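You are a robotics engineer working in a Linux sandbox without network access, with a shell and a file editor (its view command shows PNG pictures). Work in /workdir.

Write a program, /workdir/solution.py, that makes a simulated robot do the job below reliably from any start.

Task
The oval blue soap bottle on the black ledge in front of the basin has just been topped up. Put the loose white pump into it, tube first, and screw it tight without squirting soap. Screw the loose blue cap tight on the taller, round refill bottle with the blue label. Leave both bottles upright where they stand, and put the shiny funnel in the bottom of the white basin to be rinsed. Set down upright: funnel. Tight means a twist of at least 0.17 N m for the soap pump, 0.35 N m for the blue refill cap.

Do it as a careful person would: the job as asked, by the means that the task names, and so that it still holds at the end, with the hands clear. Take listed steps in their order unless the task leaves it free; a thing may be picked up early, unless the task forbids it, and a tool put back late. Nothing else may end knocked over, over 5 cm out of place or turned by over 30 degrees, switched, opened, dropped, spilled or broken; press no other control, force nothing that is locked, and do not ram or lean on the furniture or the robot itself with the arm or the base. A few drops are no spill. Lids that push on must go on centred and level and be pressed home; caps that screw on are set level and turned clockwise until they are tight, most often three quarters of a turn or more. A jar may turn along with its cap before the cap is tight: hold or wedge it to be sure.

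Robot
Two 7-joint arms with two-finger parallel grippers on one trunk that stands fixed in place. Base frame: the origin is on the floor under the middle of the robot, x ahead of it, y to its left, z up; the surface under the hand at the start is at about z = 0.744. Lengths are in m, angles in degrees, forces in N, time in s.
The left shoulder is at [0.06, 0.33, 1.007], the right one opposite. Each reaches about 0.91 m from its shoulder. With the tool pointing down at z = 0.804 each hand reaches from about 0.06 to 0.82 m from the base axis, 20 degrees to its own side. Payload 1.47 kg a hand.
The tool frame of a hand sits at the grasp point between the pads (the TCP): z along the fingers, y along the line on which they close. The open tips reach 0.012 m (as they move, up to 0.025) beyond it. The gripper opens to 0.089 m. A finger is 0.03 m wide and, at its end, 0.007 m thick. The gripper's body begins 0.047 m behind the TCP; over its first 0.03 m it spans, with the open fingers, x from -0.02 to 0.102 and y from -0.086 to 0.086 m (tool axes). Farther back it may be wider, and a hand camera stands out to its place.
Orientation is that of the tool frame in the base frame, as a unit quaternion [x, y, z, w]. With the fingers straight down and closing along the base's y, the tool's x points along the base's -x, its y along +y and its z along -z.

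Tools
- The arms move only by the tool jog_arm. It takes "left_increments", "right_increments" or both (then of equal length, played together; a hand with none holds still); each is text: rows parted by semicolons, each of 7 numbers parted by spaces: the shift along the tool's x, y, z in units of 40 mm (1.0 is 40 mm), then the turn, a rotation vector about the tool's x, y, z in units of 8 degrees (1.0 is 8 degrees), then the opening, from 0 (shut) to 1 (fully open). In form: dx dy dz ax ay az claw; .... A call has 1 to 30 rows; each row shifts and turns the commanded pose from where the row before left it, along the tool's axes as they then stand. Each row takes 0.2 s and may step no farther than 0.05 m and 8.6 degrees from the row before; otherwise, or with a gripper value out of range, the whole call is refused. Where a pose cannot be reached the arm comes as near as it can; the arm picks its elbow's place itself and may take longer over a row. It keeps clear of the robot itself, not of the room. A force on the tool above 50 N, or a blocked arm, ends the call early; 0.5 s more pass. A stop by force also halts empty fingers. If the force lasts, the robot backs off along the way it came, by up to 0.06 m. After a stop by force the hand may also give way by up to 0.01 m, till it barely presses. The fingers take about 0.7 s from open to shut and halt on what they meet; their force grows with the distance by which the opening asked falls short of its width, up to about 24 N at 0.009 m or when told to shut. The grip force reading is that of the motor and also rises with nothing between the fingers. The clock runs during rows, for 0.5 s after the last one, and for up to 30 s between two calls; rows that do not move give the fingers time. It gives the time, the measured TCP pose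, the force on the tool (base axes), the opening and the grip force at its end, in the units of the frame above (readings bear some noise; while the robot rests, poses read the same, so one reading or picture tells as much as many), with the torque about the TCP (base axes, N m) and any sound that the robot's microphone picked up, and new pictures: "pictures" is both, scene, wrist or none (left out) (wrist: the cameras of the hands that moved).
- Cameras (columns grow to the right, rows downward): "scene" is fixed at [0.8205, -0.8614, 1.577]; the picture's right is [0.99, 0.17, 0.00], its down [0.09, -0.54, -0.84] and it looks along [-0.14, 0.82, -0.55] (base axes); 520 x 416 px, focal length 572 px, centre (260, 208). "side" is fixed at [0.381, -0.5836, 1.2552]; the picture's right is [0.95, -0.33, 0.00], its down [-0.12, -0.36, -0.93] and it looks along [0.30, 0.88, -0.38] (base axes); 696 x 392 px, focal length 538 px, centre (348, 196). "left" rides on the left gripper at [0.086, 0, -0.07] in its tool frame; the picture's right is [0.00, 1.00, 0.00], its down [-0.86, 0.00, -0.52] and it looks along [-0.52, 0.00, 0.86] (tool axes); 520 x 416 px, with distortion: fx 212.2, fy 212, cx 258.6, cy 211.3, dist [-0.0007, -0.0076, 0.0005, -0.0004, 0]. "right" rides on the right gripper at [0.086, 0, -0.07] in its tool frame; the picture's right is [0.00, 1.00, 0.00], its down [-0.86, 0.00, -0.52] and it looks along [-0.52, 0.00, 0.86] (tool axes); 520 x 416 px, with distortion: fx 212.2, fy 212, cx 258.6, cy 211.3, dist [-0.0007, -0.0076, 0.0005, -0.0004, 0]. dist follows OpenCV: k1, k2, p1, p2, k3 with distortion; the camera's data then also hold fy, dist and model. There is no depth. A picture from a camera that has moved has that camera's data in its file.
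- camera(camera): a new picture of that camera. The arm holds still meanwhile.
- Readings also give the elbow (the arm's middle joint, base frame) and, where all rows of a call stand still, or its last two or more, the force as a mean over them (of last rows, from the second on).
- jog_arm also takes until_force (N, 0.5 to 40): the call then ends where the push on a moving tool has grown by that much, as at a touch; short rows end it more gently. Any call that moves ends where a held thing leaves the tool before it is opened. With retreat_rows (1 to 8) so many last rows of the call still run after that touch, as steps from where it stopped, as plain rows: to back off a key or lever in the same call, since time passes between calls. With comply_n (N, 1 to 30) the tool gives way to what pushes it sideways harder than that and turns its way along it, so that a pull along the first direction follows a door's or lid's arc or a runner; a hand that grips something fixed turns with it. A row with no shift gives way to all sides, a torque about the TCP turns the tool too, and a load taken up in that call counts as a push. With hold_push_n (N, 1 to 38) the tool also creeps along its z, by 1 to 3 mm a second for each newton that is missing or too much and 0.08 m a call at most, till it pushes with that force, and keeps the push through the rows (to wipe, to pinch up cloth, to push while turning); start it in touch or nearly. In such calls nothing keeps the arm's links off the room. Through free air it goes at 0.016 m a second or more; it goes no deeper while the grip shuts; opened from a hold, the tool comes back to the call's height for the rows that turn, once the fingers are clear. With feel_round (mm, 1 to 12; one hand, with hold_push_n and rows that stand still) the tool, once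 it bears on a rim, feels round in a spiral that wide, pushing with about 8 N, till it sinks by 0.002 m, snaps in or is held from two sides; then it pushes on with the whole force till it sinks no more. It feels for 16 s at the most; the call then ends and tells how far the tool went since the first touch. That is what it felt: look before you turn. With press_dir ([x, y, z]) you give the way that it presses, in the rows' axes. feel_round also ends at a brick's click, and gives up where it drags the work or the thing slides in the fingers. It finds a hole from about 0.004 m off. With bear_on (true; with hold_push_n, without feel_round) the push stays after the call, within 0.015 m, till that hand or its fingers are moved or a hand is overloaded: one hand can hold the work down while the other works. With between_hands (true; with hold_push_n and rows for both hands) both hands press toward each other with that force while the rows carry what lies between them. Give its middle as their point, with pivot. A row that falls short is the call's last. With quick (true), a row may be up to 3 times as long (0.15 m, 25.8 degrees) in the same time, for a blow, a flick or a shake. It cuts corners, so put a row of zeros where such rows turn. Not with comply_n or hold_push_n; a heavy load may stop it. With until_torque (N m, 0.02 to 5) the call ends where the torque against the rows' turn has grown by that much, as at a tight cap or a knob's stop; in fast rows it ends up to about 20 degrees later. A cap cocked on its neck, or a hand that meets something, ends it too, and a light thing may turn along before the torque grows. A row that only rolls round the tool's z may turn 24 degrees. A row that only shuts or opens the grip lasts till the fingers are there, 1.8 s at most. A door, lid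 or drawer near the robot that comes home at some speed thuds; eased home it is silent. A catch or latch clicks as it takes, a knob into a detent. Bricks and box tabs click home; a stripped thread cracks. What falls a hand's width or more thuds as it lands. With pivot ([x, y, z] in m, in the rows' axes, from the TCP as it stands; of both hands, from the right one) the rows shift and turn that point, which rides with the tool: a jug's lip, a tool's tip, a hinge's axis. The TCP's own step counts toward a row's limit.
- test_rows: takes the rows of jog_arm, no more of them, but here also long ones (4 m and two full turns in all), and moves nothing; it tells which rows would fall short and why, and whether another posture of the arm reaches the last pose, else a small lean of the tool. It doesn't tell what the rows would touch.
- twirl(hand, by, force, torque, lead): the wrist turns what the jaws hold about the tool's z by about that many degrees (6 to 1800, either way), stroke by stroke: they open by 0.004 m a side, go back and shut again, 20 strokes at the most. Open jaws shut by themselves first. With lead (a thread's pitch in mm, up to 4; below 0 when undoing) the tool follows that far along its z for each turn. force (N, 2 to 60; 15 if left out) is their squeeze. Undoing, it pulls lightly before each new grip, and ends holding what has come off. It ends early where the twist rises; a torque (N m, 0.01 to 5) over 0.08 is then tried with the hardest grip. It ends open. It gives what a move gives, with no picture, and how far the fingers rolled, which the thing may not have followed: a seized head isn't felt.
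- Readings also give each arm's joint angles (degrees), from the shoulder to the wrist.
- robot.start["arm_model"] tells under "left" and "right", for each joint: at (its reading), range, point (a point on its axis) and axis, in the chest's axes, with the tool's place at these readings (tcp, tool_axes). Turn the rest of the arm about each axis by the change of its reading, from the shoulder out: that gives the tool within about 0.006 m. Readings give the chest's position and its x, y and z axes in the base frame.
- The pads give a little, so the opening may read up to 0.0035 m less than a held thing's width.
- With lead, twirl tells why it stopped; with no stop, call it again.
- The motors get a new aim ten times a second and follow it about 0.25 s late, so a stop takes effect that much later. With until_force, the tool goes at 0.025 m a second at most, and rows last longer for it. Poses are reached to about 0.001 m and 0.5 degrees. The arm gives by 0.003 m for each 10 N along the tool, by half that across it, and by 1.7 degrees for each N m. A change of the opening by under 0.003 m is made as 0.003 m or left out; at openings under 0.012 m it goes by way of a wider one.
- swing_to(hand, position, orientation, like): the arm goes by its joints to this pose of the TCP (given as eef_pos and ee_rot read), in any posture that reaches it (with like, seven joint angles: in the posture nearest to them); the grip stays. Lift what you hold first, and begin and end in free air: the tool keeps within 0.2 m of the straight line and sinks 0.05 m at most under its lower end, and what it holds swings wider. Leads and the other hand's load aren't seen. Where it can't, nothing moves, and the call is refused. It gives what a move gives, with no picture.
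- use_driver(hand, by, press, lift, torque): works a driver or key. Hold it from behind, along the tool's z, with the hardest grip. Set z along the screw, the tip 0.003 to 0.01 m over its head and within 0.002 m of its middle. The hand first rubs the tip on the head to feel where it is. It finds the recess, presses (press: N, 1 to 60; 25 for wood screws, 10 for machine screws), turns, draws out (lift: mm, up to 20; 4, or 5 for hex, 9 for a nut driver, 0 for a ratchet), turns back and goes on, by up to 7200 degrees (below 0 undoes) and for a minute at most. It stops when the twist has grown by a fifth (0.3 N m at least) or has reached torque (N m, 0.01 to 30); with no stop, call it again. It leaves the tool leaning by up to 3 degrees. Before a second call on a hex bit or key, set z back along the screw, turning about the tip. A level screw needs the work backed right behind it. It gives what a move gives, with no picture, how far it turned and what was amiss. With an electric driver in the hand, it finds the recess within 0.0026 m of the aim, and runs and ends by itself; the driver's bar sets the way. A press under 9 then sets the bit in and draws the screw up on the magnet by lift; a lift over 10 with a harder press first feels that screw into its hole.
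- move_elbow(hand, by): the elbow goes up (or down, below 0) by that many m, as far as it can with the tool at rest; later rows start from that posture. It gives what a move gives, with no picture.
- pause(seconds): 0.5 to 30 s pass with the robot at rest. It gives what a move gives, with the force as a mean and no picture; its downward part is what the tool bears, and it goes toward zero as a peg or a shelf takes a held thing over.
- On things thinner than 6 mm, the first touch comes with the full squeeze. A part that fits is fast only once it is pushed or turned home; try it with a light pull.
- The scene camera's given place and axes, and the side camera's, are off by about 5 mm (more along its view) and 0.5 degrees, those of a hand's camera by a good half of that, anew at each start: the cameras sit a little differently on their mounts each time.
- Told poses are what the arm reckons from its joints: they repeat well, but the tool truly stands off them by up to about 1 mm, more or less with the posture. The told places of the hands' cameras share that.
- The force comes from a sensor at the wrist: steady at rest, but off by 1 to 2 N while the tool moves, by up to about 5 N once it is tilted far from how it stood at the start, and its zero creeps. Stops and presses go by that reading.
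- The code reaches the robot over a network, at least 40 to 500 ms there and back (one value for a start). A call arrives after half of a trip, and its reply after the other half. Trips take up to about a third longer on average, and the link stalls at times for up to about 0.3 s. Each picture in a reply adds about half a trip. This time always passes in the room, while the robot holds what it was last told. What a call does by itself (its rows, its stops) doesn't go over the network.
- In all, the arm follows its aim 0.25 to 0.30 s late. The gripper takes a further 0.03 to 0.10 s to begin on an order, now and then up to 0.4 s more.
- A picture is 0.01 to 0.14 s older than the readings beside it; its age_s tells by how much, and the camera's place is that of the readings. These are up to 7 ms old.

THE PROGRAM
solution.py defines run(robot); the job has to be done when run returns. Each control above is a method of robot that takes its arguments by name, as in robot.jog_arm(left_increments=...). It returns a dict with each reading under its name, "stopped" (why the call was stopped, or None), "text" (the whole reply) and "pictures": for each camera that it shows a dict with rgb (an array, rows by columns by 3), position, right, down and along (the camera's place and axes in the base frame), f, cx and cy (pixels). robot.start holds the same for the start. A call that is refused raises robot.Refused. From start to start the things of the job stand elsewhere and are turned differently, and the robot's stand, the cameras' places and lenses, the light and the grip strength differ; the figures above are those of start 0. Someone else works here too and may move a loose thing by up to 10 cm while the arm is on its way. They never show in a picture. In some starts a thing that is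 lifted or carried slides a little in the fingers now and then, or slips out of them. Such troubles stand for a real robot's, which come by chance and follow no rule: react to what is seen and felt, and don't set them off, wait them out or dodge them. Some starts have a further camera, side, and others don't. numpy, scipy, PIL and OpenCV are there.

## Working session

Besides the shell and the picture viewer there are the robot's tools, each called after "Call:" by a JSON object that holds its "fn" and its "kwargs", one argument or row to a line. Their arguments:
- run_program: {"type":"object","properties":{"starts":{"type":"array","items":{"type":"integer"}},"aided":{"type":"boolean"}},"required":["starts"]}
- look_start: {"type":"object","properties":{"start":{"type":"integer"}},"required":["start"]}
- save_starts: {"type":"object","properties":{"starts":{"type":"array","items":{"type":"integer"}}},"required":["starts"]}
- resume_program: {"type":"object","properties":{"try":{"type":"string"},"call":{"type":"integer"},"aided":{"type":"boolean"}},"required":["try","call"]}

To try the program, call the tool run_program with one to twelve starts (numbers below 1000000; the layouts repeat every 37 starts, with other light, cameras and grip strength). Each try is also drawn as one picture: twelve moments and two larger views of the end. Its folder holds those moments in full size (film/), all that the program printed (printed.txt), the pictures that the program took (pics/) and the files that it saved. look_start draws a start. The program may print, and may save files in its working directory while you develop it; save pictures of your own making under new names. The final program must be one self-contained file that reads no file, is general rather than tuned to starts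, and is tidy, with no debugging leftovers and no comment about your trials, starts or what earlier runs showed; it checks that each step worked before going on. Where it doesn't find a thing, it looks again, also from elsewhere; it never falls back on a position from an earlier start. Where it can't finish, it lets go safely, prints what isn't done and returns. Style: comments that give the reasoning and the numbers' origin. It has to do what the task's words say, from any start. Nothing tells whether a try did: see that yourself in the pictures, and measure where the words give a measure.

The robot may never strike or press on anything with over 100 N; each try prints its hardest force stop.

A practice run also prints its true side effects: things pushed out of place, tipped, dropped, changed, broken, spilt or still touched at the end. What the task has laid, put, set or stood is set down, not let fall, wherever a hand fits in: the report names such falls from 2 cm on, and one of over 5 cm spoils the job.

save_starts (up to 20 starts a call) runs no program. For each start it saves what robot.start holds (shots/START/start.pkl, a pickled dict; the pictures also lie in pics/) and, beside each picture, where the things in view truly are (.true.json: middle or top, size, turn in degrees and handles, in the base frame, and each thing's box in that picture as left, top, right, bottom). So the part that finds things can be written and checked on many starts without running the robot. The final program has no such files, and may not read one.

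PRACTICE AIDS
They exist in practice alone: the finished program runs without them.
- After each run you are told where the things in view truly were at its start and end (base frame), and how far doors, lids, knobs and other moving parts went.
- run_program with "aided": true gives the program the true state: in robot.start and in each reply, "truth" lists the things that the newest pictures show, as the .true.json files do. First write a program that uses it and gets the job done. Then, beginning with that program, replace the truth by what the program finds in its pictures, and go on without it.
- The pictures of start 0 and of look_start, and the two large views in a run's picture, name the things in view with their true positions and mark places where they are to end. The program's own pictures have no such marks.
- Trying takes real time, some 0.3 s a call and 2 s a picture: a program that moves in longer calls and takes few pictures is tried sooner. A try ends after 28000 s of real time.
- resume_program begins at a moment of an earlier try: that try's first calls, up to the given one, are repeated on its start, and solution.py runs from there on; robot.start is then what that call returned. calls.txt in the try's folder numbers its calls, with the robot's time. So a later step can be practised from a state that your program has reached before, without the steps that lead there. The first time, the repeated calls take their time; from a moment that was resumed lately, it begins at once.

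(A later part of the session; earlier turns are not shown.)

Call:
{"fn": "run_program", "kwargs": {
  "starts": [191,192,194,195,196,197,198,199,200,201,222,223]
}}

```text
start 191: the program ran to its end; ended at 414 s after 248 calls; force stops 0; side effects: none; picture: runs/055_start191/film.png
truly, at the start (base frame, m): blue soap bottle middle [0.666, 0.157, 0.805], turned -96.0 degrees; soap refill bottle middle [0.681, -0.016, 0.83], turned -98.0 degrees; funnel middle [0.666, 0.4, 0.783], turned -157.0 degrees; basin top [0.916, 0.17, 0.78], turned -90.0 degrees; soap pump head middle [0.654, 0.039, 0.755], slid to -0.0 (shut 0.0, open 0.011); blue refill cap middle [0.65, 0.24, 0.753], turned -90.0 degrees; soap pump middle [0.688, 0.115, 0.758], turned -19.0 degrees
truly, at the end (base frame, m): blue soap bottle middle [0.666, 0.157, 0.805], turned -96.0 degrees; soap refill bottle middle [0.68, -0.018, 0.83], turned -105.0 degrees; funnel middle [0.892, 0.236, 0.82], turned 100.0 degrees; basin top [0.916, 0.17, 0.78], turned -90.0 degrees
truly, parts that move: soap pump head slides from 0 (shut) to 11 (open) mm: -0 at the start, -0 to -0 on the way, -0 at the end; spare pump head slides from 0 (shut) to 11 (open) mm: -0 at the start, -0 to -0 on the way, -0 at the end; tap knob turns from 0 (shut) to 90 (open) degrees: 0 at the start, 0 to 0 on the way, 0 at the end

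start 192: the program ran to its end; ended at 436 s after 215 calls; force stops 0; side effects: none; picture: runs/055_start192/film.png
truly, at the start (base frame, m): blue soap bottle middle [0.516, 0.207, 0.805], turned -96.0 degrees; soap refill bottle middle [0.507, -0.034, 0.83], turned -54.0 degrees; funnel middle [0.507, 0.43, 0.783], turned 43.0 degrees; basin top [0.766, 0.22, 0.78], turned -90.0 degrees; blue refill cap middle [0.5, 0.29, 0.753], turned -90.0 degrees; soap pump head middle [0.504, 0.089, 0.755], slid to -0.0 (shut 0.0, open 0.011); soap pump middle [0.538, 0.165, 0.758], turned -19.0 degrees
truly, at the end (base frame, m): blue soap bottle middle [0.519, 0.206, 0.805], turned -96.0 degrees; soap refill bottle middle [0.507, -0.034, 0.83], turned -53.0 degrees; funnel middle [0.745, 0.274, 0.819], turned -76.0 degrees; basin top [0.766, 0.22, 0.78], turned -90.0 degrees; spare pump head middle [0.521, -0.401, 0.895], slid to -0.0 (shut 0.0, open 0.011); soap pump head middle [0.515, 0.214, 0.895], slid to -0.0 (shut 0.0, open 0.011); spare pump middle [0.53, -0.4, 0.813], turned -82.0 degrees; blue refill cap middle [0.507, -0.034, 0.91], turned -124.0 degrees; soap pump middle [0.519, 0.206, 0.813], turned -153.0 degrees; clear spare bottle middle [0.53, -0.4, 0.805], turned -82.0 degrees
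truly, parts that move: soap pump head slides from 0 (shut) to 11 (open) mm: -0 at the start, -0 to -0 on the way, -0 at the end; spare pump head slides from 0 (shut) to 11 (open) mm: -0 at the start, -0 to -0 on the way, -0 at the end; tap knob turns from 0 (shut) to 90 (open) degrees: 0 at the start, 0 to 0 on the way, 0 at the end

start 194: the program ran to its end; ended at 434 s after 225 calls; force stops 0; side effects: none; picture: runs/055_start194/film.png
truly, at the start (base frame, m): blue soap bottle middle [0.516, 0.207, 0.805], turned -96.0 degrees; soap refill bottle middle [0.539, 0.0, 0.83], turned 14.0 degrees; funnel middle [0.498, 0.404, 0.783], turned 177.0 degrees; basin top [0.766, 0.22, 0.78], turned -90.0 degrees; soap pump head middle [0.504, 0.089, 0.755], slid to -0.0 (shut 0.0, open 0.011); soap pump middle [0.538, 0.165, 0.758], turned -19.0 degrees; blue refill cap middle [0.5, 0.29, 0.753], turned -90.0 degrees; spare pump head middle [0.521, -0.401, 0.895], slid to -0.0 (shut 0.0, open 0.011); spare pump middle [0.53, -0.4, 0.813], turned -82.0 degrees
truly, at the end (base frame, m): blue soap bottle middle [0.518, 0.206, 0.805], turned -95.0 degrees; soap refill bottle middle [0.538, 0.001, 0.83], turned 15.0 degrees; funnel middle [0.742, 0.165, 0.819], turned 87.0 degrees; basin top [0.766, 0.22, 0.78], turned -90.0 degrees; spare pump head middle [0.521, -0.401, 0.895], slid to -0.0 (shut 0.0, open 0.011); soap pump head middle [0.514, 0.214, 0.895], slid to -0.0 (shut 0.0, open 0.011); spare pump middle [0.53, -0.4, 0.813], turned -82.0 degrees; soap pump middle [0.518, 0.206, 0.813], turned -155.0 degrees; clear spare bottle middle [0.53, -0.4, 0.805], turned -82.0 degrees; blue refill cap middle [0.538, 0.001, 0.91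], turned -115.0 degrees
truly, parts that move: soap pump head slides from 0 (shut) to 11 (open) mm: -0 at the start, -0 to -0 on the way, -0 at the end; spare pump head slides from 0 (shut) to 11 (open) mm: -0 at the start, -0 to -0 on the way, -0 at the end; tap knob turns from 0 (shut) to 90 (open) degrees: 0 at the start, 0 to 0 on the way, 0 at the end

start 195: the program ran to its end; ended at 391 s after 211 calls; force stops 0; side effects: none; picture: runs/055_start195/film.png
truly, at the start (base frame, m): blue soap bottle middle [0.516, 0.207, 0.805], turned -96.0 degrees; soap refill bottle middle [0.532, -0.031, 0.83], turned -68.0 degrees; funnel middle [0.535, 0.429, 0.783], turned 111.0 degrees; basin top [0.766, 0.22, 0.78], turned -90.0 degrees; blue refill cap middle [0.5, 0.29, 0.753], turned -90.0 degrees; soap pump head middle [0.504, 0.089, 0.755], slid to -0.0 (shut 0.0, open 0.011); soap pump middle [0.538, 0.165, 0.758], turned -19.0 degrees; spare pump head middle [0.521, -0.401, 0.895], slid to -0.0 (shut 0.0, open 0.011); spare pump middle [0.53, -0.4, 0.813], turned -82.0 degrees
truly, at the end (base frame, m): blue soap bottle middle [0.517, 0.207, 0.805], turned -97.0 degrees; soap refill bottle middle [0.531, -0.032, 0.83], turned -75.0 degrees; funnel middle [0.742, 0.166, 0.819], turned 67.0 degrees; basin top [0.766, 0.22, 0.78], turned -90.0 degrees; spare pump head middle [0.521, -0.401, 0.895], slid to -0.0 (shut 0.0, open 0.011); soap pump head middle [0.512, 0.214, 0.895], slid to -0.0 (shut 0.0, open 0.011); spare pump middle [0.53, -0.4, 0.813], turned -82.0 degrees; blue refill cap middle [0.531, -0.032, 0.91], turned -177.0 degrees; soap pump middle [0.517, 0.207, 0.813], turned -146.0 degrees; clear spare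 bottle middle [0.53, -0.4, 0.805], turned -82.0 degrees
truly, parts that move: soap pump head slides from 0 (shut) to 11 (open) mm: -0 at the start, -0 to -0 on the way, -0 at the end; spare pump head slides from 0 (shut) to 11 (open) mm: -0 at the start, -0 to -0 on the way, -0 at the end; tap knob turns from 0 (shut) to 90 (open) degrees: 0 at the start, 0 to 0 on the way, 0 at the end; junior shampoo bottle flip lid turns from 0 (shut) to 150 (open) degrees: -0 at the start, -0 to -0 on the way, -0 at the end

start 196: the program ran to its end; ended at 428 s after 204 calls; force stops 0; side effects: none; picture: runs/055_start196/film.png
truly, at the start (base frame, m): blue soap bottle middle [0.516, 0.207, 0.805], turned -96.0 degrees; soap refill bottle middle [0.51, -0.02, 0.83], turned -180.0 degrees; funnel middle [0.508, 0.425, 0.783], turned -131.0 degrees; basin top [0.766, 0.22, 0.78], turned -90.0 degrees; blue refill cap middle [0.5, 0.29, 0.753], turned -90.0 degrees; soap pump middle [0.538, 0.165, 0.758], turned -19.0 degrees; spare pump head middle [0.521, -0.401, 0.895], slid to -0.0 (shut 0.0, open 0.011); soap pump head middle [0.504, 0.089, 0.755], slid to -0.0 (shut 0.0, open 0.011)
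truly, at the end (base frame, m): blue soap bottle middle [0.516, 0.207, 0.805], turned -96.0 degrees; soap refill bottle middle [0.511, -0.019, 0.83], turned 179.0 degrees; funnel middle [0.74, 0.284, 0.82], turned 108.0 degrees; basin top [0.766, 0.22, 0.78], turned -90.0 degrees; spare pump head middle [0.521, -0.401, 0.895], slid to -0.0 (shut 0.0, open 0.011); soap pump head middle [0.514, 0.216, 0.895], slid to -0.0 (shut 0.0, open 0.011); spare pump middle [0.53, -0.4, 0.813], turned -82.0 degrees; blue refill cap middle [0.511, -0.019, 0.91], turned -123.0 degrees; soap pump middle [0.516, 0.207, 0.813], turned -168.0 degrees; clear spare bottle middle [0.53, -0.4, 0.805], turned -82.0 degrees
truly, parts that move: spare pump head slides from 0 (shut) to 11 (open) mm: -0 at the start, -0 to -0 on the way, -0 at the end; soap pump head slides from 0 (shut) to 11 (open) mm: -0 at the start, -0 to -0 on the way, -0 at the end; tap knob turns from 0 (shut) to 90 (open) degrees: 0 at the start, 0 to 0 on the way, 0 at the end

start 197: the program ran to its end; ended at 448 s after 243 calls; force stops 0; side effects: none; picture: runs/055_start197/film.png
truly, at the start (base frame, m): blue soap bottle middle [0.666, 0.157, 0.805], turned -96.0 degrees; soap refill bottle middle [0.675, -0.077, 0.83], turned 61.0 degrees; funnel middle [0.681, 0.398, 0.783], turned -36.0 degrees; basin top [0.916, 0.17, 0.78], turned -90.0 degrees; soap pump head middle [0.654, 0.04, 0.755], slid to -0.0 (shut 0.0, open 0.011)
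truly, at the end (base frame, m): blue soap bottle middle [0.667, 0.156, 0.805], turned -96.0 degrees; soap refill bottle middle [0.675, -0.077, 0.83], turned 60.0 degrees; funnel middle [0.889, 0.225, 0.82], turned -136.0 degrees; basin top [0.916, 0.17, 0.78], turned -90.0 degrees; spare pump head middle [0.672, -0.451, 0.895], slid to -0.0 (shut 0.0, open 0.011)
truly, parts that move: soap pump head slides from 0 (shut) to 11 (open) mm: -0 at the start, -0 to -0 on the way, -0 at the end; spare pump head slides from 0 (shut) to 11 (open) mm: -0 at the start, -0 to -0 on the way, -0 at the end; tap knob turns from 0 (shut) to 90 (open) degrees: 0 at the start, 0 to 0 on the way, 0 at the end

start 198: the program ran to its end; ended at 430 s after 253 calls; force stops 0; side effects: none; picture: runs/055_start198/film.png
truly, at the start (base frame, m): blue soap bottle middle [0.666, 0.157, 0.805], turned -96.0 degrees; soap refill bottle middle [0.682, -0.067, 0.83], turned -173.0 degrees; funnel middle [0.672, 0.362, 0.783], turned -73.0 degrees; basin top [0.916, 0.17, 0.78], turned -90.0 degrees
truly, at the end (base frame, m): blue soap bottle middle [0.667, 0.158, 0.805], turned -97.0 degrees; soap refill bottle middle [0.68, -0.066, 0.83], turned -173.0 degrees; funnel middle [0.875, 0.224, 0.82], turned -130.0 degrees; basin top [0.916, 0.17, 0.78], turned -90.0 degrees
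truly, parts that move: spare pump head slides from 0 (shut) to 11 (open) mm: -0 at the start, -0 to -0 on the way, -0 at the end; soap pump head slides from 0 (shut) to 11 (open) mm: -0 at the start, -0 to -0 on the way, -0 at the end; tap knob turns from 0 (shut) to 90 (open) degrees: 0 at the start, 0 to 0 on the way, 0 at the end

start 199: the program ran to its end; ended at 406 s after 208 calls; force stops 0; side effects: none; picture: runs/055_start199/film.png
truly, at the start (base frame, m): blue soap bottle middle [0.516, 0.257, 0.805], turned -96.0 degrees; soap refill bottle middle [0.546, 0.03, 0.83], turned 161.0 degrees; funnel middle [0.504, 0.449, 0.783], turned -36.0 degrees; basin top [0.766, 0.27, 0.78], turned -90.0 degrees; blue refill cap middle [0.5, 0.34, 0.753], turned -90.0 degrees; soap pump middle [0.538, 0.215, 0.758], turned -19.0 degrees; soap pump head middle [0.504, 0.139, 0.755], slid to -0.0 (shut 0.0, open 0.011)
truly, at the end (base frame, m): blue soap bottle middle [0.514, 0.258, 0.805], turned -98.0 degrees; soap refill bottle middle [0.546, 0.031, 0.83], turned 161.0 degrees; funnel middle [0.746, 0.331, 0.82], turned -152.0 degrees; basin top [0.766, 0.27, 0.78], turned -90.0 degrees; spare pump head middle [0.521, -0.351, 0.895], slid to -0.0 (shut 0.0, open 0.011); soap pump head middle [0.509, 0.265, 0.895], slid to -0.0 (shut 0.0, open 0.011); spare pump middle [0.53, -0.35, 0.813], turned -82.0 degrees; soap pump middle [0.514, 0.258, 0.813], turned -149.0 degrees; clear spare bottle middle [0.53, -0.35, 0.805], turned -82.0 degrees; blue refill cap middle [0.546, 0.031, 0.91], turned -97.0 degrees
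truly, parts that move: soap pump head slides from 0 (shut) to 11 (open) mm: -0 at the start, -0 to -0 on the way, -0 at the end; spare pump head slides from 0 (shut) to 11 (open) mm: -0 at the start, -0 to -0 on the way, -0 at the end; tap knob turns from 0 (shut) to 90 (open) degrees: 0 at the start, 0 to 0 on the way, 0 at the end

start 200: the program ran to its end; ended at 413 s after 231 calls; force stops 0; side effects: none; picture: runs/055_start200/film.png
truly, at the start (base frame, m): blue soap bottle middle [0.566, 0.207, 0.805], turned -96.0 degrees; soap refill bottle middle [0.595, 0.01, 0.83], turned -146.0 degrees; funnel middle [0.619, 0.44, 0.783], turned -136.0 degrees; basin top [0.816, 0.22, 0.78], turned -90.0 degrees; soap pump head middle [0.554, 0.089, 0.755], slid to -0.0 (shut 0.0, open 0.011); soap pump middle [0.588, 0.165, 0.758], turned -19.0 degrees; blue refill cap middle [0.55, 0.29, 0.753], turned -90.0 degrees; spare pump head middle [0.571, -0.401, 0.895], slid to -0.0 (shut 0.0, open 0.011)
truly, at the end (base frame, m): blue soap bottle middle [0.568, 0.206, 0.805], turned -95.0 degrees; soap refill bottle middle [0.596, 0.01, 0.83], turned -146.0 degrees; funnel middle [0.787, 0.274, 0.819], turned -106.0 degrees; basin top [0.816, 0.22, 0.78], turned -90.0 degrees; spare pump head middle [0.571, -0.401, 0.895], slid to -0.0 (shut 0.0, open 0.011); soap pump head middle [0.564, 0.214, 0.895], slid to -0.0 (shut 0.0, open 0.011); spare pump middle [0.58, -0.4, 0.813], turned -82.0 degrees; soap pump middle [0.568, 0.206, 0.813], turned -156.0 degrees
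truly, parts that move: soap pump head slides from 0 (shut) to 11 (open) mm: -0 at the start, -0 to -0 on the way, -0 at the end; spare pump head slides from 0 (shut) to 11 (open) mm: -0 at the start, -0 to -0 on the way, -0 at the end; tap knob turns from 0 (shut) to 90 (open) degrees: 0 at the start, 0 to 0 on the way, 0 at the end

start 201: the program ran to its end; ended at 395 s after 208 calls; force stops 0; side effects: none; picture: runs/055_start201/film.png
truly, at the start (base frame, m): blue soap bottle middle [0.516, 0.207, 0.805], turned -96.0 degrees; soap refill bottle middle [0.522, -0.037, 0.83], turned -40.0 degrees; funnel middle [0.591, 0.458, 0.783], turned -33.0 degrees; basin top [0.766, 0.22, 0.78], turned -90.0 degrees; blue refill cap middle [0.5, 0.29, 0.753], turned -90.0 degrees; soap pump head middle [0.504, 0.089, 0.755], slid to -0.0 (shut 0.0, open 0.011); soap pump middle [0.538, 0.165, 0.758], turned -19.0 degrees; spare pump head middle [0.521, -0.401, 0.895], slid to -0.0 (shut 0.0, open 0.011); tap knob middle [0.869, 0.216, 1.034], turned to 0.0 degrees (shut 0.0, open 90.0)
truly, at the end (base frame, m): blue soap bottle middle [0.517, 0.208, 0.805], turned -95.0 degrees; soap refill bottle middle [0.522, -0.036, 0.83], turned -41.0 degrees; funnel middle [0.747, 0.278, 0.819], turned -17.0 degrees; basin top [0.766, 0.22, 0.78], turned -90.0 degrees; spare pump head middle [0.521, -0.401, 0.895], slid to -0.0 (shut 0.0, open 0.011); soap pump head middle [0.512, 0.215, 0.895], slid to -0.0 (shut 0.0, open 0.011); spare pump middle [0.53, -0.4, 0.813], turned -82.0 degrees; blue refill cap middle [0.522, -0.036, 0.91], turned 157.0 degrees; soap pump middle [0.517, 0.208, 0.813], turned -146.0 degrees; clear spare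 bottle middle [0.53, -0.4, 0.805], turned -82.0 degrees
truly, parts that move: soap pump head slides from 0 (shut) to 11 (open) mm: -0 at the start, -0 to -0 on the way, -0 at the end; spare pump head slides from 0 (shut) to 11 (open) mm: -0 at the start, -0 to -0 on the way, -0 at the end; tap knob turns from 0 (shut) to 90 (open) degrees: 0 at the start, 0 to 0 on the way, 0 at the end

start 222: the program ran to its end; ended at 446 s after 257 calls; force stops 0; side effects: none; picture: runs/055_start222/film.png
truly, at the start (base frame, m): blue soap bottle middle [0.666, 0.157, 0.805], turned -96.0 degrees; soap refill bottle middle [0.656, -0.031, 0.83], turned 98.0 degrees; funnel middle [0.718, 0.34, 0.783], turned -15.0 degrees; basin top [0.916, 0.17, 0.78], turned -90.0 degrees; blue refill cap middle [0.65, 0.24, 0.753], turned -90.0 degrees; soap pump head middle [0.654, 0.039, 0.755], slid to -0.0 (shut 0.0, open 0.011); soap pump middle [0.688, 0.115, 0.758], turned -19.0 degrees; spare pump head middle [0.671, -0.451, 0.895], slid to -0.0 (shut 0.0, open 0.011)
truly, at the end (base frame, m): blue soap bottle middle [0.671, 0.157, 0.805], turned -98.0 degrees; soap refill bottle middle [0.654, -0.029, 0.83], turned 99.0 degrees; funnel middle [0.891, 0.23, 0.82], turned -31.0 degrees; basin top [0.916, 0.17, 0.78], turned -90.0 degrees; spare pump head middle [0.671, -0.451, 0.895], slid to -0.0 (shut 0.0, open 0.011)
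truly, parts that move: soap pump head slides from 0 (shut) to 11 (open) mm: -0 at the start, -0 to -0 on the way, -0 at the end; spare pump head slides from 0 (shut) to 11 (open) mm: -0 at the start, -0 to -0 on the way, -0 at the end; tap knob turns from 0 (shut) to 90 (open) degrees: 0 at the start, 0 to 0 on the way, 0 at the end
!! #209 rinse_funnel the funnel is not where it was

start 223: the program ran to its end; ended at 518 s after 256 calls; force stops 0; side effects: none; picture: runs/055_start223/film.png
truly, at the start (base frame, m): blue soap bottle middle [0.566, 0.207, 0.805], turned -96.0 degrees; soap refill bottle middle [0.569, 0.032, 0.83], turned -165.0 degrees; funnel middle [0.593, 0.433, 0.783], turned 72.0 degrees; basin top [0.816, 0.22, 0.78], turned -90.0 degrees; soap pump head middle [0.554, 0.089, 0.755], slid to -0.0 (shut 0.0, open 0.011); soap pump middle [0.588, 0.165, 0.758], turned -19.0 degrees; blue refill cap middle [0.55, 0.29, 0.753], turned -90.0 degrees; spare pump head middle [0.571, -0.401, 0.895], slid to -0.0 (shut 0.0, open 0.011)
truly, at the end (base frame, m): blue soap bottle middle [0.566, 0.207, 0.805], turned -97.0 degrees; soap refill bottle middle [0.569, 0.032, 0.83], turned -165.0 degrees; funnel middle [0.797, 0.275, 0.819], turned -32.0 degrees; basin top [0.816, 0.22, 0.78], turned -90.0 degrees; spare pump head middle [0.571, -0.401, 0.895], slid to -0.0 (shut 0.0, open 0.011); soap pump head middle [0.565, 0.216, 0.895], slid to -0.0 (shut 0.0, open 0.011); spare pump middle [0.58, -0.4, 0.813], turned -82.0 degrees; soap pump middle [0.566, 0.207, 0.813], turned -177.0 degrees
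truly, parts that move: soap pump head slides from 0 (shut) to 11 (open) mm: -0 at the start, -0 to -0 on the way, -0 at the end; spare pump head slides from 0 (shut) to 11 (open) mm: -0 at the start, -0 to -0 on the way, -0 at the end; tap knob turns from 0 (shut) to 90 (open) degrees: 0 at the start, 0 to 0 on the way, 0 at the end
!! #213 rinse_funnel the funnel is not where it was
```

```bash
cd /workdir && python3 dev/summ.py runs/055* | grep -v "check_top pump weak" | cut -c1-200 | head -80; ls dev/parts; wc -l dev/parts/*
```

```text
055_start191 pump:2 270 460 533/0.23 cap:1 80 180 280 379 473/0.51 Fmax 5 cpu 43.
       #76 refused swing_to left it found no way there; nothing moved
       #77 arm would meet the other arm; short by 0.01 m and 1.0 degrees)']
055_start192 pump:1 290 460 532/0.23 cap:101 239/0.12 419 443/0.48 Fmax 6 cpu 35.
055_start194 pump:1 279 459 531/0.26 cap:101 250 438/0.34 471/0.58 Fmax 9 cpu 38.
055_start195 pump:1 290 470 532/0.24 cap:101 109/0.14 319 454/0.48 Fmax 5 cpu 37.
055_start196 pump:1 269 449 532/0.23 cap:101 239 439/0.42 Fmax 6 cpu 27.
055_start197 pump:2 290 449 532/0.25 cap:101 109 189 269 349 429/-0.12 449/0.51 Fmax 6 cpu 36.
055_start198 pump:3 289 469 535/0.26 cap:101 109 189 269 349 428/-0.04 443/0.49 Fmax 5 cpu 48.
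055_start199 pump:1 290 534/0.25 cap:1 249 439/0.38 454/0.48 Fmax 5 cpu 27.
055_start200 pump:1 279 469 532/0.26 cap:1 79 259 439/0.32 454/0.50 Fmax 7 cpu 27.
055_start201 pump:1 289 469 532/0.25 cap:101 130 359 451/0.48 Fmax 9 cpu 31.
       refine funnel weak 0.36/97
055_start222 pump:2 249 449 535/0.26 cap:101 78/0.14 208 338 458/0.55 Fmax 6 cpu 43.
       refine funnel weak 0.11/70
       !! #209 rinse_funnel the funnel is not where it was
055_start223 pump:2 260 440 532/0.26 cap:1 173/0.08 353 459/0.52 Fmax 12 cpu 31.
       refine funnel weak 0.06/45
       !! #213 rinse_funnel the funnel is not where it was
00_head.py
10_kin.py
20_room.py
25_shapes.py
30_rig.py
35_view.py
40_sight.py
50_steps.py
60_run.py
   31 dev/parts/00_head.py
  150 dev/parts/10_kin.py
   44 dev/parts/20_room.py
   88 dev/parts/25_shapes.py
  299 dev/parts/30_rig.py
  147 dev/parts/35_view.py
  144 dev/parts/40_sight.py
  398 dev/parts/50_steps.py
  109 dev/parts/60_run.py
 1410 total
```

```bash
cd /workdir && cat dev/parts/[0-8]*.py > solution.py && python3 -m py_compile solution.py && wc solution.py && sed -n 1,420p solution.py
```

```text
 1410 10584 76993 solution.py
"""Closes the soap bottle and the refill bottle, and stands the funnel in the basin.

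1. The right hand takes the pump by its collar, feeds the tube into the soap bottle and sets the collar on the neck.
   Then it holds the bottle while the left hand screws the collar tight. The head is never pressed, so nothing squirts.
2. The right hand holds the refill bottle; the left hand sets the cap on it and screws it tight.
3. The left hand stands the funnel on the bottom of the basin.

The ledge is narrow, with the basin behind it and a wall at its end, so each move is first checked against a model of
the arms, the room and the things. The basin's outline places the room. A thing is found by fitting its outline to the
edges in the hands' pictures, and is looked at again just before it is touched and while it is held. What sight leaves
open, about a millimetre, is settled by touch.

Lengths are in m, angles in degrees and joint vectors in radians, unless said otherwise. A pose is a 4 x 4 matrix in
the base frame.
"""
import copy
import math

import cv2
import numpy as np
from scipy.spatial.distance import cdist
from scipy.spatial.transform import Rotation

UP = np.array([0.0, 0.0, 1.0])
OTHER = {"left": "right", "right": "left"}
BOTTLE = {"pump": "soap", "cap": "refill"}  # each top and the bottle that it belongs on
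OPEN = 0.0889  # the gripper's full opening


class Unfinished(Exception):
    """A step did not work out; the text says why."""


# ---------------------------------------------------------------------------------------------------------------------
# Geometry


def unit(v):
    return np.asarray(v, float) / np.linalg.norm(v)


def heading(degrees):
    """The level direction at this angle from the base's x."""
    return np.array([math.cos(math.radians(degrees)), math.sin(math.radians(degrees)), 0.0])


def azimuth(v):
    return math.degrees(math.atan2(v[1], v[0]))


def turn(axis, degrees):
    return Rotation.from_rotvec(unit(axis) * math.radians(degrees)).as_matrix()


def pose(position, axes=np.eye(3)):
    T = np.eye(4)
    T[:3, :3], T[:3, 3] = axes, position
    return T


def place(T, points):
    """Points given in the frame T, seen from outside it."""
    return np.asarray(points) @ T[:3, :3].T + T[:3, 3]


def shifted(T, by):
    return pose(T[:3, 3] + by, T[:3, :3])


def backed(T, by):
    """The tool pose drawn back along its fingers."""
    return shifted(T, -by * T[:3, 2])


def about(centre, degrees):
    """The anticlockwise turn about the upright through `centre`."""
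    R = turn(UP, degrees)
    return pose(centre - R @ centre, R)


def tool_axes(facing, lean):
    """At lean 0 the fingers point down and the camera is toward `facing`; at 90 they point that way, camera on top."""
    x = heading(facing)
    return np.column_stack([x, np.cross(-UP, x), -UP]) @ turn([0, 1, 0], lean)


def distance(A, B):
    """How far a point within a finger's width (0.03) of the origin moves between two poses."""
    return np.linalg.norm(A[:3, 3] - B[:3, 3]) + 0.03 * np.abs(A - B)[:3, :3].max()


def between(A, B, step, degrees):
    """Evenly spaced poses after A up to B, no farther apart than `step` and `degrees`."""
    spin = Rotation.from_matrix(A[:3, :3].T @ B[:3, :3]).as_rotvec()
    way = B[:3, 3] - A[:3, 3]
    n = max(1, math.ceil(np.linalg.norm(way) / step), math.ceil(math.degrees(np.linalg.norm(spin)) / degrees))
    return [pose(A[:3, 3] + way * i / n, A[:3, :3] @ Rotation.from_rotvec(spin * i / n).as_matrix())
            for i in range(1, n + 1)]


# ---------------------------------------------------------------------------------------------------------------------
# The robot's body. For keeping clear, all that moves is covered with balls, as rows (x, y, z, radius). Their sizes come
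# from the gripper's description and, for the links and the camera, from the robot's outline in pictures.


def tip_reach(opening):
    """How far the fingertips reach past the TCP. They swing on links 0.055 long: 0.012 when open, 0.025 at most."""
    swing = 0.0355 - (OPEN - opening) / 2
    return math.sqrt(0.055 ** 2 - swing ** 2) - 0.030


def hand_balls(opening):
    """The hand at this opening, in the tool frame."""
    y, z = opening / 2, tip_reach(opening)
    half = [(x, y + 0.004, z - back, 0.004) for x in (-0.011, 0.011) for back in (0.006, 0.018)]  # fingertip
    half += [(x, y + 0.005, z - 0.031, 0.0065) for x in (-0.009, 0.009)]  # finger's root
    half += [(0, y + 0.009, z - 0.047, 0.014), (0, y + 0.026, z - 0.061, 0.016),  # knuckles
             (0, 0.03, -0.068, 0.023), (0, 0.024, -0.095, 0.034), (0, 0.018, -0.13, 0.04),  # body
             (-0.043, 0.009, -0.096, 0.02)]
    middle = [(0, 0, -0.069, 0.023), (0.086, 0, -0.078, 0.02), (0.056, 0, -0.106, 0.013),  # palm, camera, its bracket
              (0, 0, -0.17, 0.048), (0, 0, -0.21, 0.052), (0, 0, -0.25, 0.06)]  # wrist
    return np.array(half + [(x, -y, z, r) for x, y, z, r in half] + middle)


class Arm:
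    """One arm's kinematics, from the robot's own model. Q is always an array of postures, one in each row."""

    def __init__(self, start, hand):
        model = start["arm_model"][hand]
        chest = pose(start["chest position"], np.array(start["chest axes"]).T)
        self.zero = np.radians(model["at"])
        self.low, self.high = np.radians(model["range"]).T
        self.points = place(chest, model["point"])
        self.axes = np.array([unit(chest[:3, :3] @ axis) for axis in model["axis"]])
        self.tool = chest @ pose(model["tcp"], Rotation.from_matrix(np.array(model["tool_axes"]).T).as_matrix())
        self.cross = np.array([np.cross(np.eye(3), axis) for axis in self.axes])

    def forward(self, Q):
        """The TCPs, the tool's axes, and each joint's point and axis."""
        angle = (Q - self.zero)[..., None, None]
        turns = np.eye(3) + np.sin(angle) * self.cross + (1 - np.cos(angle)) * (self.cross @ self.cross)  # Rodrigues
        R, t = np.tile(np.eye(3), (len(Q), 1, 1)), np.zeros((len(Q), 3))
        points, axes = [], []
        for j in range(7):
            points.append(R @ self.points[j] + t)
            axes.append(R @ self.axes[j])
            R = R @ turns[:, j]
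            t = points[-1] - R @ self.points[j]
        return R @ self.tool[:3, 3] + t, R @ self.tool[:3, :3], np.stack(points, 1), np.stack(axes, 1)

    def solve(self, Q, T, rounds):
        """Leads the postures to the tool pose T by damped least squares; turns count at the hand's length, 0.25.

        Gives them with their ease: the Jacobian's least singular value, or 0 where T is missed by a millimetre.
        """
        for i in range(rounds + 1):
            tcp, R, points, axes = self.forward(Q)
            miss = np.c_[T[:3, 3] - tcp, 0.25 * Rotation.from_matrix(T[:3, :3] @ R.transpose(0, 2, 1)).as_rotvec()]
            J = np.concatenate([np.cross(axes, tcp[:, None] - points), 0.25 * axes], 2)
            JJ = J.transpose(0, 2, 1) @ J
            if i == rounds:
                return Q, np.sqrt(np.abs(np.linalg.eigvalsh(JJ)[:, 0])) * (np.linalg.norm(miss, axis=1) < 0.001)
            step = (J @ np.linalg.solve(JJ + 1e-4 * np.eye(6), miss[..., None]))[..., 0]
            step /= np.maximum(1, np.abs(step).max(1, keepdims=True) / 0.5)  # the linear model holds to about 0.5 rad
            Q = np.clip(Q + step, self.low, self.high)

    def balls(self, Q, carried):
        """Centres and radii of 14 balls on the links, shoulder first, and of the balls that ride on the tool."""
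        tcp, R, points, axes = self.forward(Q)
        shoulder, top, elbow, wrist = points[:, 1], points[:, 2], points[:, 3], points[:, 4]
        along = axes[:, 4] * np.sign(np.sum(axes[:, 4] * (wrist - elbow), 1, keepdims=True))
        links = [(shoulder - 0.14 * UP, 0.07), (shoulder, 0.07), (shoulder - 0.08 * axes[:, 1], 0.06),
                 (0.65 * shoulder + 0.35 * top - 0.06 * axes[:, 1], 0.065), (0.35 * shoulder + 0.65 * top, 0.065),
                 (elbow - 0.02 * axes[:, 3], 0.065), (elbow + 0.085 * axes[:, 3], 0.06),
                 (0.65 * elbow + 0.35 * (wrist - 0.22 * along) + 0.075 * axes[:, 3], 0.06),
                 (wrist - 0.25 * along + 0.03 * axes[:, 3], 0.06), (wrist - 0.18 * along, 0.055),
                 (wrist - 0.12 * along - 0.01 * axes[:, 5], 0.06), (wrist - 0.06 * along - 0.04 * axes[:, 5], 0.055),
                 (wrist - 0.055 * axes[:, 5], 0.055), (wrist, 0.06)]
        centres = np.concatenate([np.stack([centre for centre, _ in links], 1),
                                  tcp[:, None] + carried[:, :3] @ R.transpose(0, 2, 1)], 1)
        return centres, np.r_[[radius + 0.006 for _, radius in links], carried[:, 3]]  # the model is good to 0.006


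# ---------------------------------------------------------------------------------------------------------------------
# The room's built-in parts, as triangulated from pictures. The room's frame lies on the floor under the basin's middle,
# with x toward the tap and y toward the side wall. Boxes are pairs of opposite corners.

LEDGE_Z, BASIN_Z, RIM_Z = 0.744, 0.78, 0.874  # heights of the ledge, and of the basin's bottom and rim
RIM = (0.1755, 0.2375)  # the rim's half axes; its shape is x^4 + y^4 = 1
LEDGE_X, COUNTER_Y, WALL_Y = -0.307, -0.262, 0.275  # the ledge's front, the side counter's front, the side wall
TOPS = [((LEDGE_X, -1.2, 0), (0.3, 0.3, LEDGE_Z)), ((-0.72, -1.2, 0), (0.3, COUNTER_Y, LEDGE_Z))]
FIXTURES = [((-0.72, WALL_Y, 0), (0.3, 0.47, 2.5)),  # side wall
            ((-0.735, WALL_Y - 0.005, 0), (-0.69, 0.47, 2.5)),  # door frame at its end
            ((0.24, -1.2, 0), (0.4, 0.47, 2.5)),  # back wall
            ((-0.29, 0.225, 1.2), (0.06, 0.3, 1.36)),  # towel hook
            ((0.08, -0.03, 0.98), (0.3, 0.03, 1.1)),  # tap
            ((-0.30, -1.2, 0), (0.3, -0.55, 1.0))]  # the far end of the counter, with its toiletries
UNSEEN = [((LEDGE_X, -0.5, 0), (-0.17, WALL_Y, 0.92))]  # counts as full, a bottle high, until it has been looked at
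# In the base frame: the robot's trunk, mast and head, and the space behind it, which no camera shows.
OWN_STAND = [((-0.3, -0.45, 0), (0.175, 0.45, 0.745)), ((-0.15, -0.03, 0), (-0.08, 0.03, 2.0)),
             ((-0.15, -0.09, 1.45), (0.06, 0.09, 2.0)), ((-0.5, -1.0, 0), (-0.2, 1.0, 2.0))]


def box_distance(P, low, high):
    """How far points are outside a box; below 0 inside it."""
    q = np.maximum(np.array(low) - P, P - np.array(high))
    return np.linalg.norm(np.maximum(q, 0), axis=-1) + np.minimum(q.max(-1), 0)


def rim_distance(P):
    """How far points in the room's frame are outside the basin's rim, seen from above."""
    q = np.abs(P[..., :2]) / RIM + 1e-9
    size = np.linalg.norm(q, 4, -1)
    return (size - 1) / np.linalg.norm((q / size[..., None]) ** 3 / RIM, axis=-1)


def room_clearance(room, centres, radii, boxes=FIXTURES):
    """Each ball's gap to the room. The heights of level tops are well known, so a gap above one counts fivefold."""
    P = place(np.linalg.inv(room), centres)
    out, z = rim_distance(P), P[..., 2]
    bowl = np.stack([out + 0.2 * np.maximum(0, RIM_Z - 0.03 - z), z], -1)  # the basin's wall draws in lower down
    solid = [box_distance(P, *box) for box in boxes] + [box_distance(centres, *box) for box in OWN_STAND]
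    solid.append(box_distance(bowl, (-0.015, 0), (0, RIM_Z)))
    level = [box_distance(P, *box) for box in TOPS] + [box_distance(bowl, (-1, 0), (-0.01, BASIN_Z))]
    return np.minimum(np.min(solid, 0) - radii, 5 * (np.min(level, 0) - radii))


# ---------------------------------------------------------------------------------------------------------------------
# The things, with sizes measured in close pictures. A thing's frame lies in the middle of its foot, with z up; the
# soap bottle's x is its long axis. The pump's frame lies in the middle of its collar, with x along the nozzle.

WIDTH = {"pump": 0.0285, "cap": 0.033, "funnel": 0.011, "soap": 0.079, "refill": 0.0645}  # where each is gripped
GRIP_Z = {"pump": -0.006, "cap": 0.002, "funnel": 0.046}  # how far down the fingers go: on collar, side and spout
SEAT_Z = {"pump": 0.8645, "cap": 0.9055}  # a top's height when it rests on the thread; on the neck's rim, 0.01 more
PITCH = 0.003  # of both threads: the collar sinks 0.0045 in the turn and a half that it takes
TUBE_TIP = np.array([-0.006, 0, -0.1095])  # the tube curves away from the nozzle


def ball_ring(radius, z, size, n):
    return [(*(radius * heading(360 * i / n))[:2], z, size) for i in range(n)]


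BALLS = {
    "soap": np.array([(x, 0, z, 0.029) for x in (-0.013, 0.013) for z in (0.03, 0.05, 0.068)]
                     + [(0, 0, 0.086, 0.025), (0, 0, 0.11, 0.015)]),
    "refill": np.array([(0, 0, z, 0.035) for z in (0.03, 0.05, 0.07, 0.09, 0.105, 0.118)] + [(0, 0, 0.16, 0.018)]),
    "cap": np.array(ball_ring(0.009, 0.009, 0.008, 4)),
    "funnel": np.array(ball_ring(0.03, 0.007, 0.006, 8)
                       + [(0, 0, 0.022, 0.021), (0, 0, 0.05, 0.007), (0, 0, 0.072, 0.006)]),
    "pump": np.array([(0, 0, 0, 0.0135), (0, 0, 0.02, 0.007), (0, 0, 0.036, 0.009), (0.018, 0, 0.037, 0.006),
                      (0.032, 0, 0.036, 0.006), (0, 0, -0.022, 0.007), (0, 0, -0.04, 0.004), (0, 0, -0.06, 0.003),
                      (-0.002, 0, -0.08, 0.003), (-0.005, 0, -0.106, 0.003)]),
}


def balls_of(name, T):
    return np.c_[place(T, BALLS[name][:, :3]), BALLS[name][:, 3]]


# For seeing, a shape is a list of convex parts: (points, look). A look weighs four ways in which a part can differ from
# what lies behind it: it is lighter, it is bluer, its lightness differs either way, or it is a bluer white (below 0:
# a yellower one). The last is all that tells the white pump and funnel from the white basin.
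BRIGHT, DARK, BLUE, NAVY, HOLLOW = (1, 0, 0.3, 0), (-1, 0, 0, 0), (0, 1.5, 0, 0), (0, 1.5, 0.3, 0), (0, -1.5, 0, 0)
MILKY, GLASS, CLEAR = (0.4, 0.5, 0.6, 0), (0, 1, 0.3, 0), (0.5, 0, 0.6, 0)
LILAC, CREAM = (0.25, 0, 0.5, 14), (0.35, 0, 0.55, -14)


def rings(profile, n=32, squareness=2):
    """Points round the z axis for rows (z, radius) or (z, half length, half width), given in mm."""
    angles = np.linspace(0, 2 * np.pi, n, endpoint=False)
    circle = np.array([np.cos(angles), np.sin(angles)])
    x, y = circle / np.linalg.norm(circle, squareness, 0)
    return np.concatenate([np.c_[row[1] * x, row[-1] * y, np.full(n, row[0])] for row in profile]) / 1000


def block(xs, ys, zs):
    """The corners of a box, given in mm."""
    return np.array([(x, y, z) for x in xs for y in ys for z in zs]) / 1000


def finger_shape(opening):
    """The convex parts of the two fingers, and those of the knuckles, links and palm behind them."""
    tip = np.array([0, opening / 2, tip_reach(opening)])
    finger = [block((-13.8, 13.8), ys, zs) + tip  # pad, blade and rib
              for ys, zs in (((0, 2.5), (-37.8, -2)), ((2.5, 7.5), (-40, -0.5)), ((2.5, 10.5), (-40, -18.5)))]
    joints = [block((-14, 17), (2.5, 15), (-62, -41)) + tip,
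              np.r_[block((-14, 14), (8, 20), (-46,)) + tip, block((-14, 14), (8, 50), (-72,)) + tip * (1, 1, 0.6)]]
    palm = block((-37, 37), (-40, 40), (-80, -50.5))
    return ([part * (1, side, 1) for part in finger for side in (1, -1)],
            [part * (1, side, 1) for part in joints for side in (1, -1)] + [palm])


SPHERE = rings([(1000 * math.sin(a), 1000 * math.cos(a)) for a in np.radians(range(-75, 76, 30))], 12)  # of radius 1
BOWL = [(872, 175.5, 237), (840, 174, 235), (805, 171, 228), (770, 155, 215), (750, 125, 175)]
BASIN = [(rings(BOWL, 64, 4.1), BRIGHT), (rings(BOWL[:1], 64, 4.1), BRIGHT), (rings([(780, 28)]), DARK)]  # and drain
COLLAR = [(rings(profile), LILAC) for profile in ([(-8.5, 14.5), (7, 14.5), (8.5, 12.7)], [(8.5, 7.6), (14.5, 7.6)],
                                                  [(14.5, 3.7), (25.5, 3.7)], [(25.5, 6.3), (34.5, 6.3)])]  # and stem
HEAD = [(block((6, 35.7), (-2, 2), (31.5, 35)), LILAC),
        (np.r_[rings([(35, 10.7), (40, 10.7), (41.5, 8.2)]), block((35.7,), (-4.1, 4.1), (34, 39))], LILAC)]
CHAMBER = [(rings([(-8.5, 6.1), (-24, 6.1), (-27, 3.6)]), LILAC), (rings([(-27, 3.6), (-42, 3.4)]), LILAC)]
TUBE = [rings([(z, 2.15)], 12) + (x / 1000, 0, 0) for x, z in ((0, -42), (-0.5, -65), (-2.5, -88), (-6, -109.5))]
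CAP_MOUTH = [(rings([(18, 13.5)]), HOLLOW)]  # shows only on a cap that lies upside down
SHAPES = {
    "soap": [(rings([(2, 31.5, 21.5), (8, 37.5, 27.5), (20, 39, 29.5), (35, 40, 29), (50, 38, 28.5), (64, 35.5, 25.5)],
                    32, 2.1), BLUE),
             (rings([(64, 36, 26), (80, 29.5, 22.5), (90, 24, 19.5), (100, 14.5, 13), (105, 11)]), GLASS),
             (rings([(105, 12), (121.5, 12)]), GLASS), (rings([(122.5, 12)]), BRIGHT)],
    "refill": [(rings([(-1, 32), (4, 34.3), (120, 33.1), (128, 30.7), (135, 28), (141, 24), (155, 13.2)]), MILKY),
               (rings([(155, 13), (171.5, 13)]), MILKY)],
    "cap": [(rings([(0, 16.5), (16.5, 16.5), (18, 15)]), NAVY)],
    "funnel": [(rings([(1, 36), (4, 36), (42, 7)]), CREAM), (rings([(42, 5.2), (78.5, 3.8)]), CREAM)],
    "pump": COLLAR + HEAD + CHAMBER + [(np.r_[a, b], CLEAR) for a, b in zip(TUBE, TUBE[1:])],
}


# ---------------------------------------------------------------------------------------------------------------------
# Moving. A way of doing something is an option (penalty, tool poses). Its margin is the least gap along it, and its
# penalty the margin that would be given up to avoid it.

LEAST_GAP = 0.003  # covers the errors of sight and of the arm, about a millimetre each
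AMPLE_GAP = 0.02  # more than this is no better
# Postures are sought with the elbow not behind the robot and the wrist not wound up.
POSTURE_RANGE = np.radians([(-110, -60, -110, 0, -150, -80, -175), (110, 100, 110, 160, 150, 130, 175)])
TRAVEL_COST = np.array([1, 1, 1, 1, 0.7, 0.7, 0.2])  # the outer joints sweep through less room
# At rest a hand hangs high in front of its own shoulder, out of the other one's way.
REST = {"left": np.radians([-42, -38, 30, 100, 15, 108, 0]), "right": np.radians([5, -30, 0, 110, 0, 100, 0])}


class Rig:
    """The robot, with what it has found out about its surroundings."""

    def __init__(self, robot):
        self.robot = robot
        self.reading = robot.start
        self.arms = {hand: Arm(robot.start, hand) for hand in OTHER}
        self.claw = {hand: 1.0 for hand in OTHER}  # the opening last asked for
        self.held = {hand: None for hand in OTHER}  # (name, the thing's pose in the tool frame)
        self.mount = {}  # each hand camera's pose in the tool frame
        self.room = None  # the pose of the room's frame
        self.things = {}  # each known thing's pose, as last seen or let go
        self.way_back = []  # the poses by which the thing last picked up can be put back
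        self.turned = {}  # for each top that has been set on its thread, the degrees turned since
        self.random = np.random.default_rng(0)

    def tool(self, hand):
        return pose(self.reading[hand + "_eef_pos"], Rotation.from_quat(self.reading[hand + "_ee_rot"]).as_matrix())

    def joints(self, hand):
        return np.radians(self.reading[hand + "_joint angles"])

    def opening(self, hand):
        return self.reading[hand + "_gripper_width"]

    def twist(self, hand, centre):
        """The torque on the hand about the upright through `centre`."""
        lever = self.tool(hand)[:3, 3] - centre
        return self.reading[hand + "_wrist_torque"][2] + np.cross(lever, self.reading[hand + "_contact_force"])[2]

    def picture(self, camera):
        return self.robot.camera(camera=camera)["pictures"][camera]

    def call(self, control, **arguments):
        """Runs a control and tells why it stopped, if it did. Shut fingers that have closed up have lost their load."""
        self.reading = getattr(self.robot, control)(**arguments)
        for hand, held in self.held.items():
            if held and self.claw[hand] == 0 and self.opening(hand) < 0.5 * WIDTH[held[0]]:
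                name = held[0]
                self.things[name], self.held[hand] = self.holding(hand), None
                if not self.on_bottle(name):
                    del self.things[name]
                raise Unfinished("the %s slipped out of the fingers" % name)
        return self.reading["stopped"]

    def holding(self, hand):
        """The pose of the thing in this hand."""
        return self.tool(hand) @ self.held[hand][1]

    def where(self):
        """The poses of the known things, those in the hands included."""
        return {**self.things, **{held[0]: self.holding(hand) for hand, held in self.held.items() if held}}

    def axis(self, bottle, z):
        """The point at this height on a bottle's axis."""
        return np.r_[self.things[bottle][:2, 3], z]

    def on_bottle(self, top):
        """Whether the pump or the cap is on its bottle: over the neck (radius 0.012), or with the tube inside it."""
        if top not in self.things or BOTTLE.get(top) not in self.things:
            return False
        off = self.where()[top][:3, 3] - self.axis(BOTTLE[top], SEAT_Z[top])
        return np.linalg.norm(off[:2]) < 0.012 and abs(off[2]) < (0.1 if top == "pump" else 0.02)

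    def carried(self, hand, opening=None):
        """The balls that ride on the tool: the hand and what it holds."""
        balls = hand_balls(self.opening(hand) if opening is None else opening)
        return np.r_[balls, balls_of(*self.held[hand])] if self.held[hand] else balls

    def gaps(self, hand, centres, radii, ignore):
        """Each ball's gap to the room, the other arm and all things but those to be ignored."""
        other = OTHER[hand]
        arm, sizes = self.arms[other].balls(self.joints(other)[None], self.carried(other))
        ignore = list(ignore) + [held[0] for held in self.held.values() if held]
        things = [balls_of(name, T) for name, T in self.things.items() if name not in ignore]
        near = np.vstack([np.c_[arm[0], sizes]] + things)
        gaps = (cdist(centres.reshape(-1, 3), near[:, :3]) - near[:, 3]).min(1).reshape(len(centres), -1) - radii
        boxes = FIXTURES if self.things else FIXTURES + UNSEEN
        return np.minimum(gaps, room_clearance(self.room, centres, radii, boxes))

    def arm_gaps(self, hand, Q, carried, ignore=()):
        """The gaps of a whole arm. The last is the hand's to its own arm, less the berth that the robot keeps there."""
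        centres, radii = self.arms[hand].balls(Q, carried)
        own = np.linalg.norm(centres[:, 14:, None] - centres[:, None, :9], axis=3) - radii[14:, None] - radii[:9]
        return np.c_[self.gaps(hand, centres, radii, ignore), own.min((1, 2)) - 0.054]

    def clearance(self, hand, Q, carried, ignore=()):
        return self.arm_gaps(hand, Q, carried, ignore).min(1)

    def rate(self, hand, Q, poses, carried, ignore=()):
        """Follows the poses from each posture as jog_arm would; gives the last postures and the margins."""
        arm, Q, margin = self.arms[hand], Q.copy(), np.full(len(Q), AMPLE_GAP)
```

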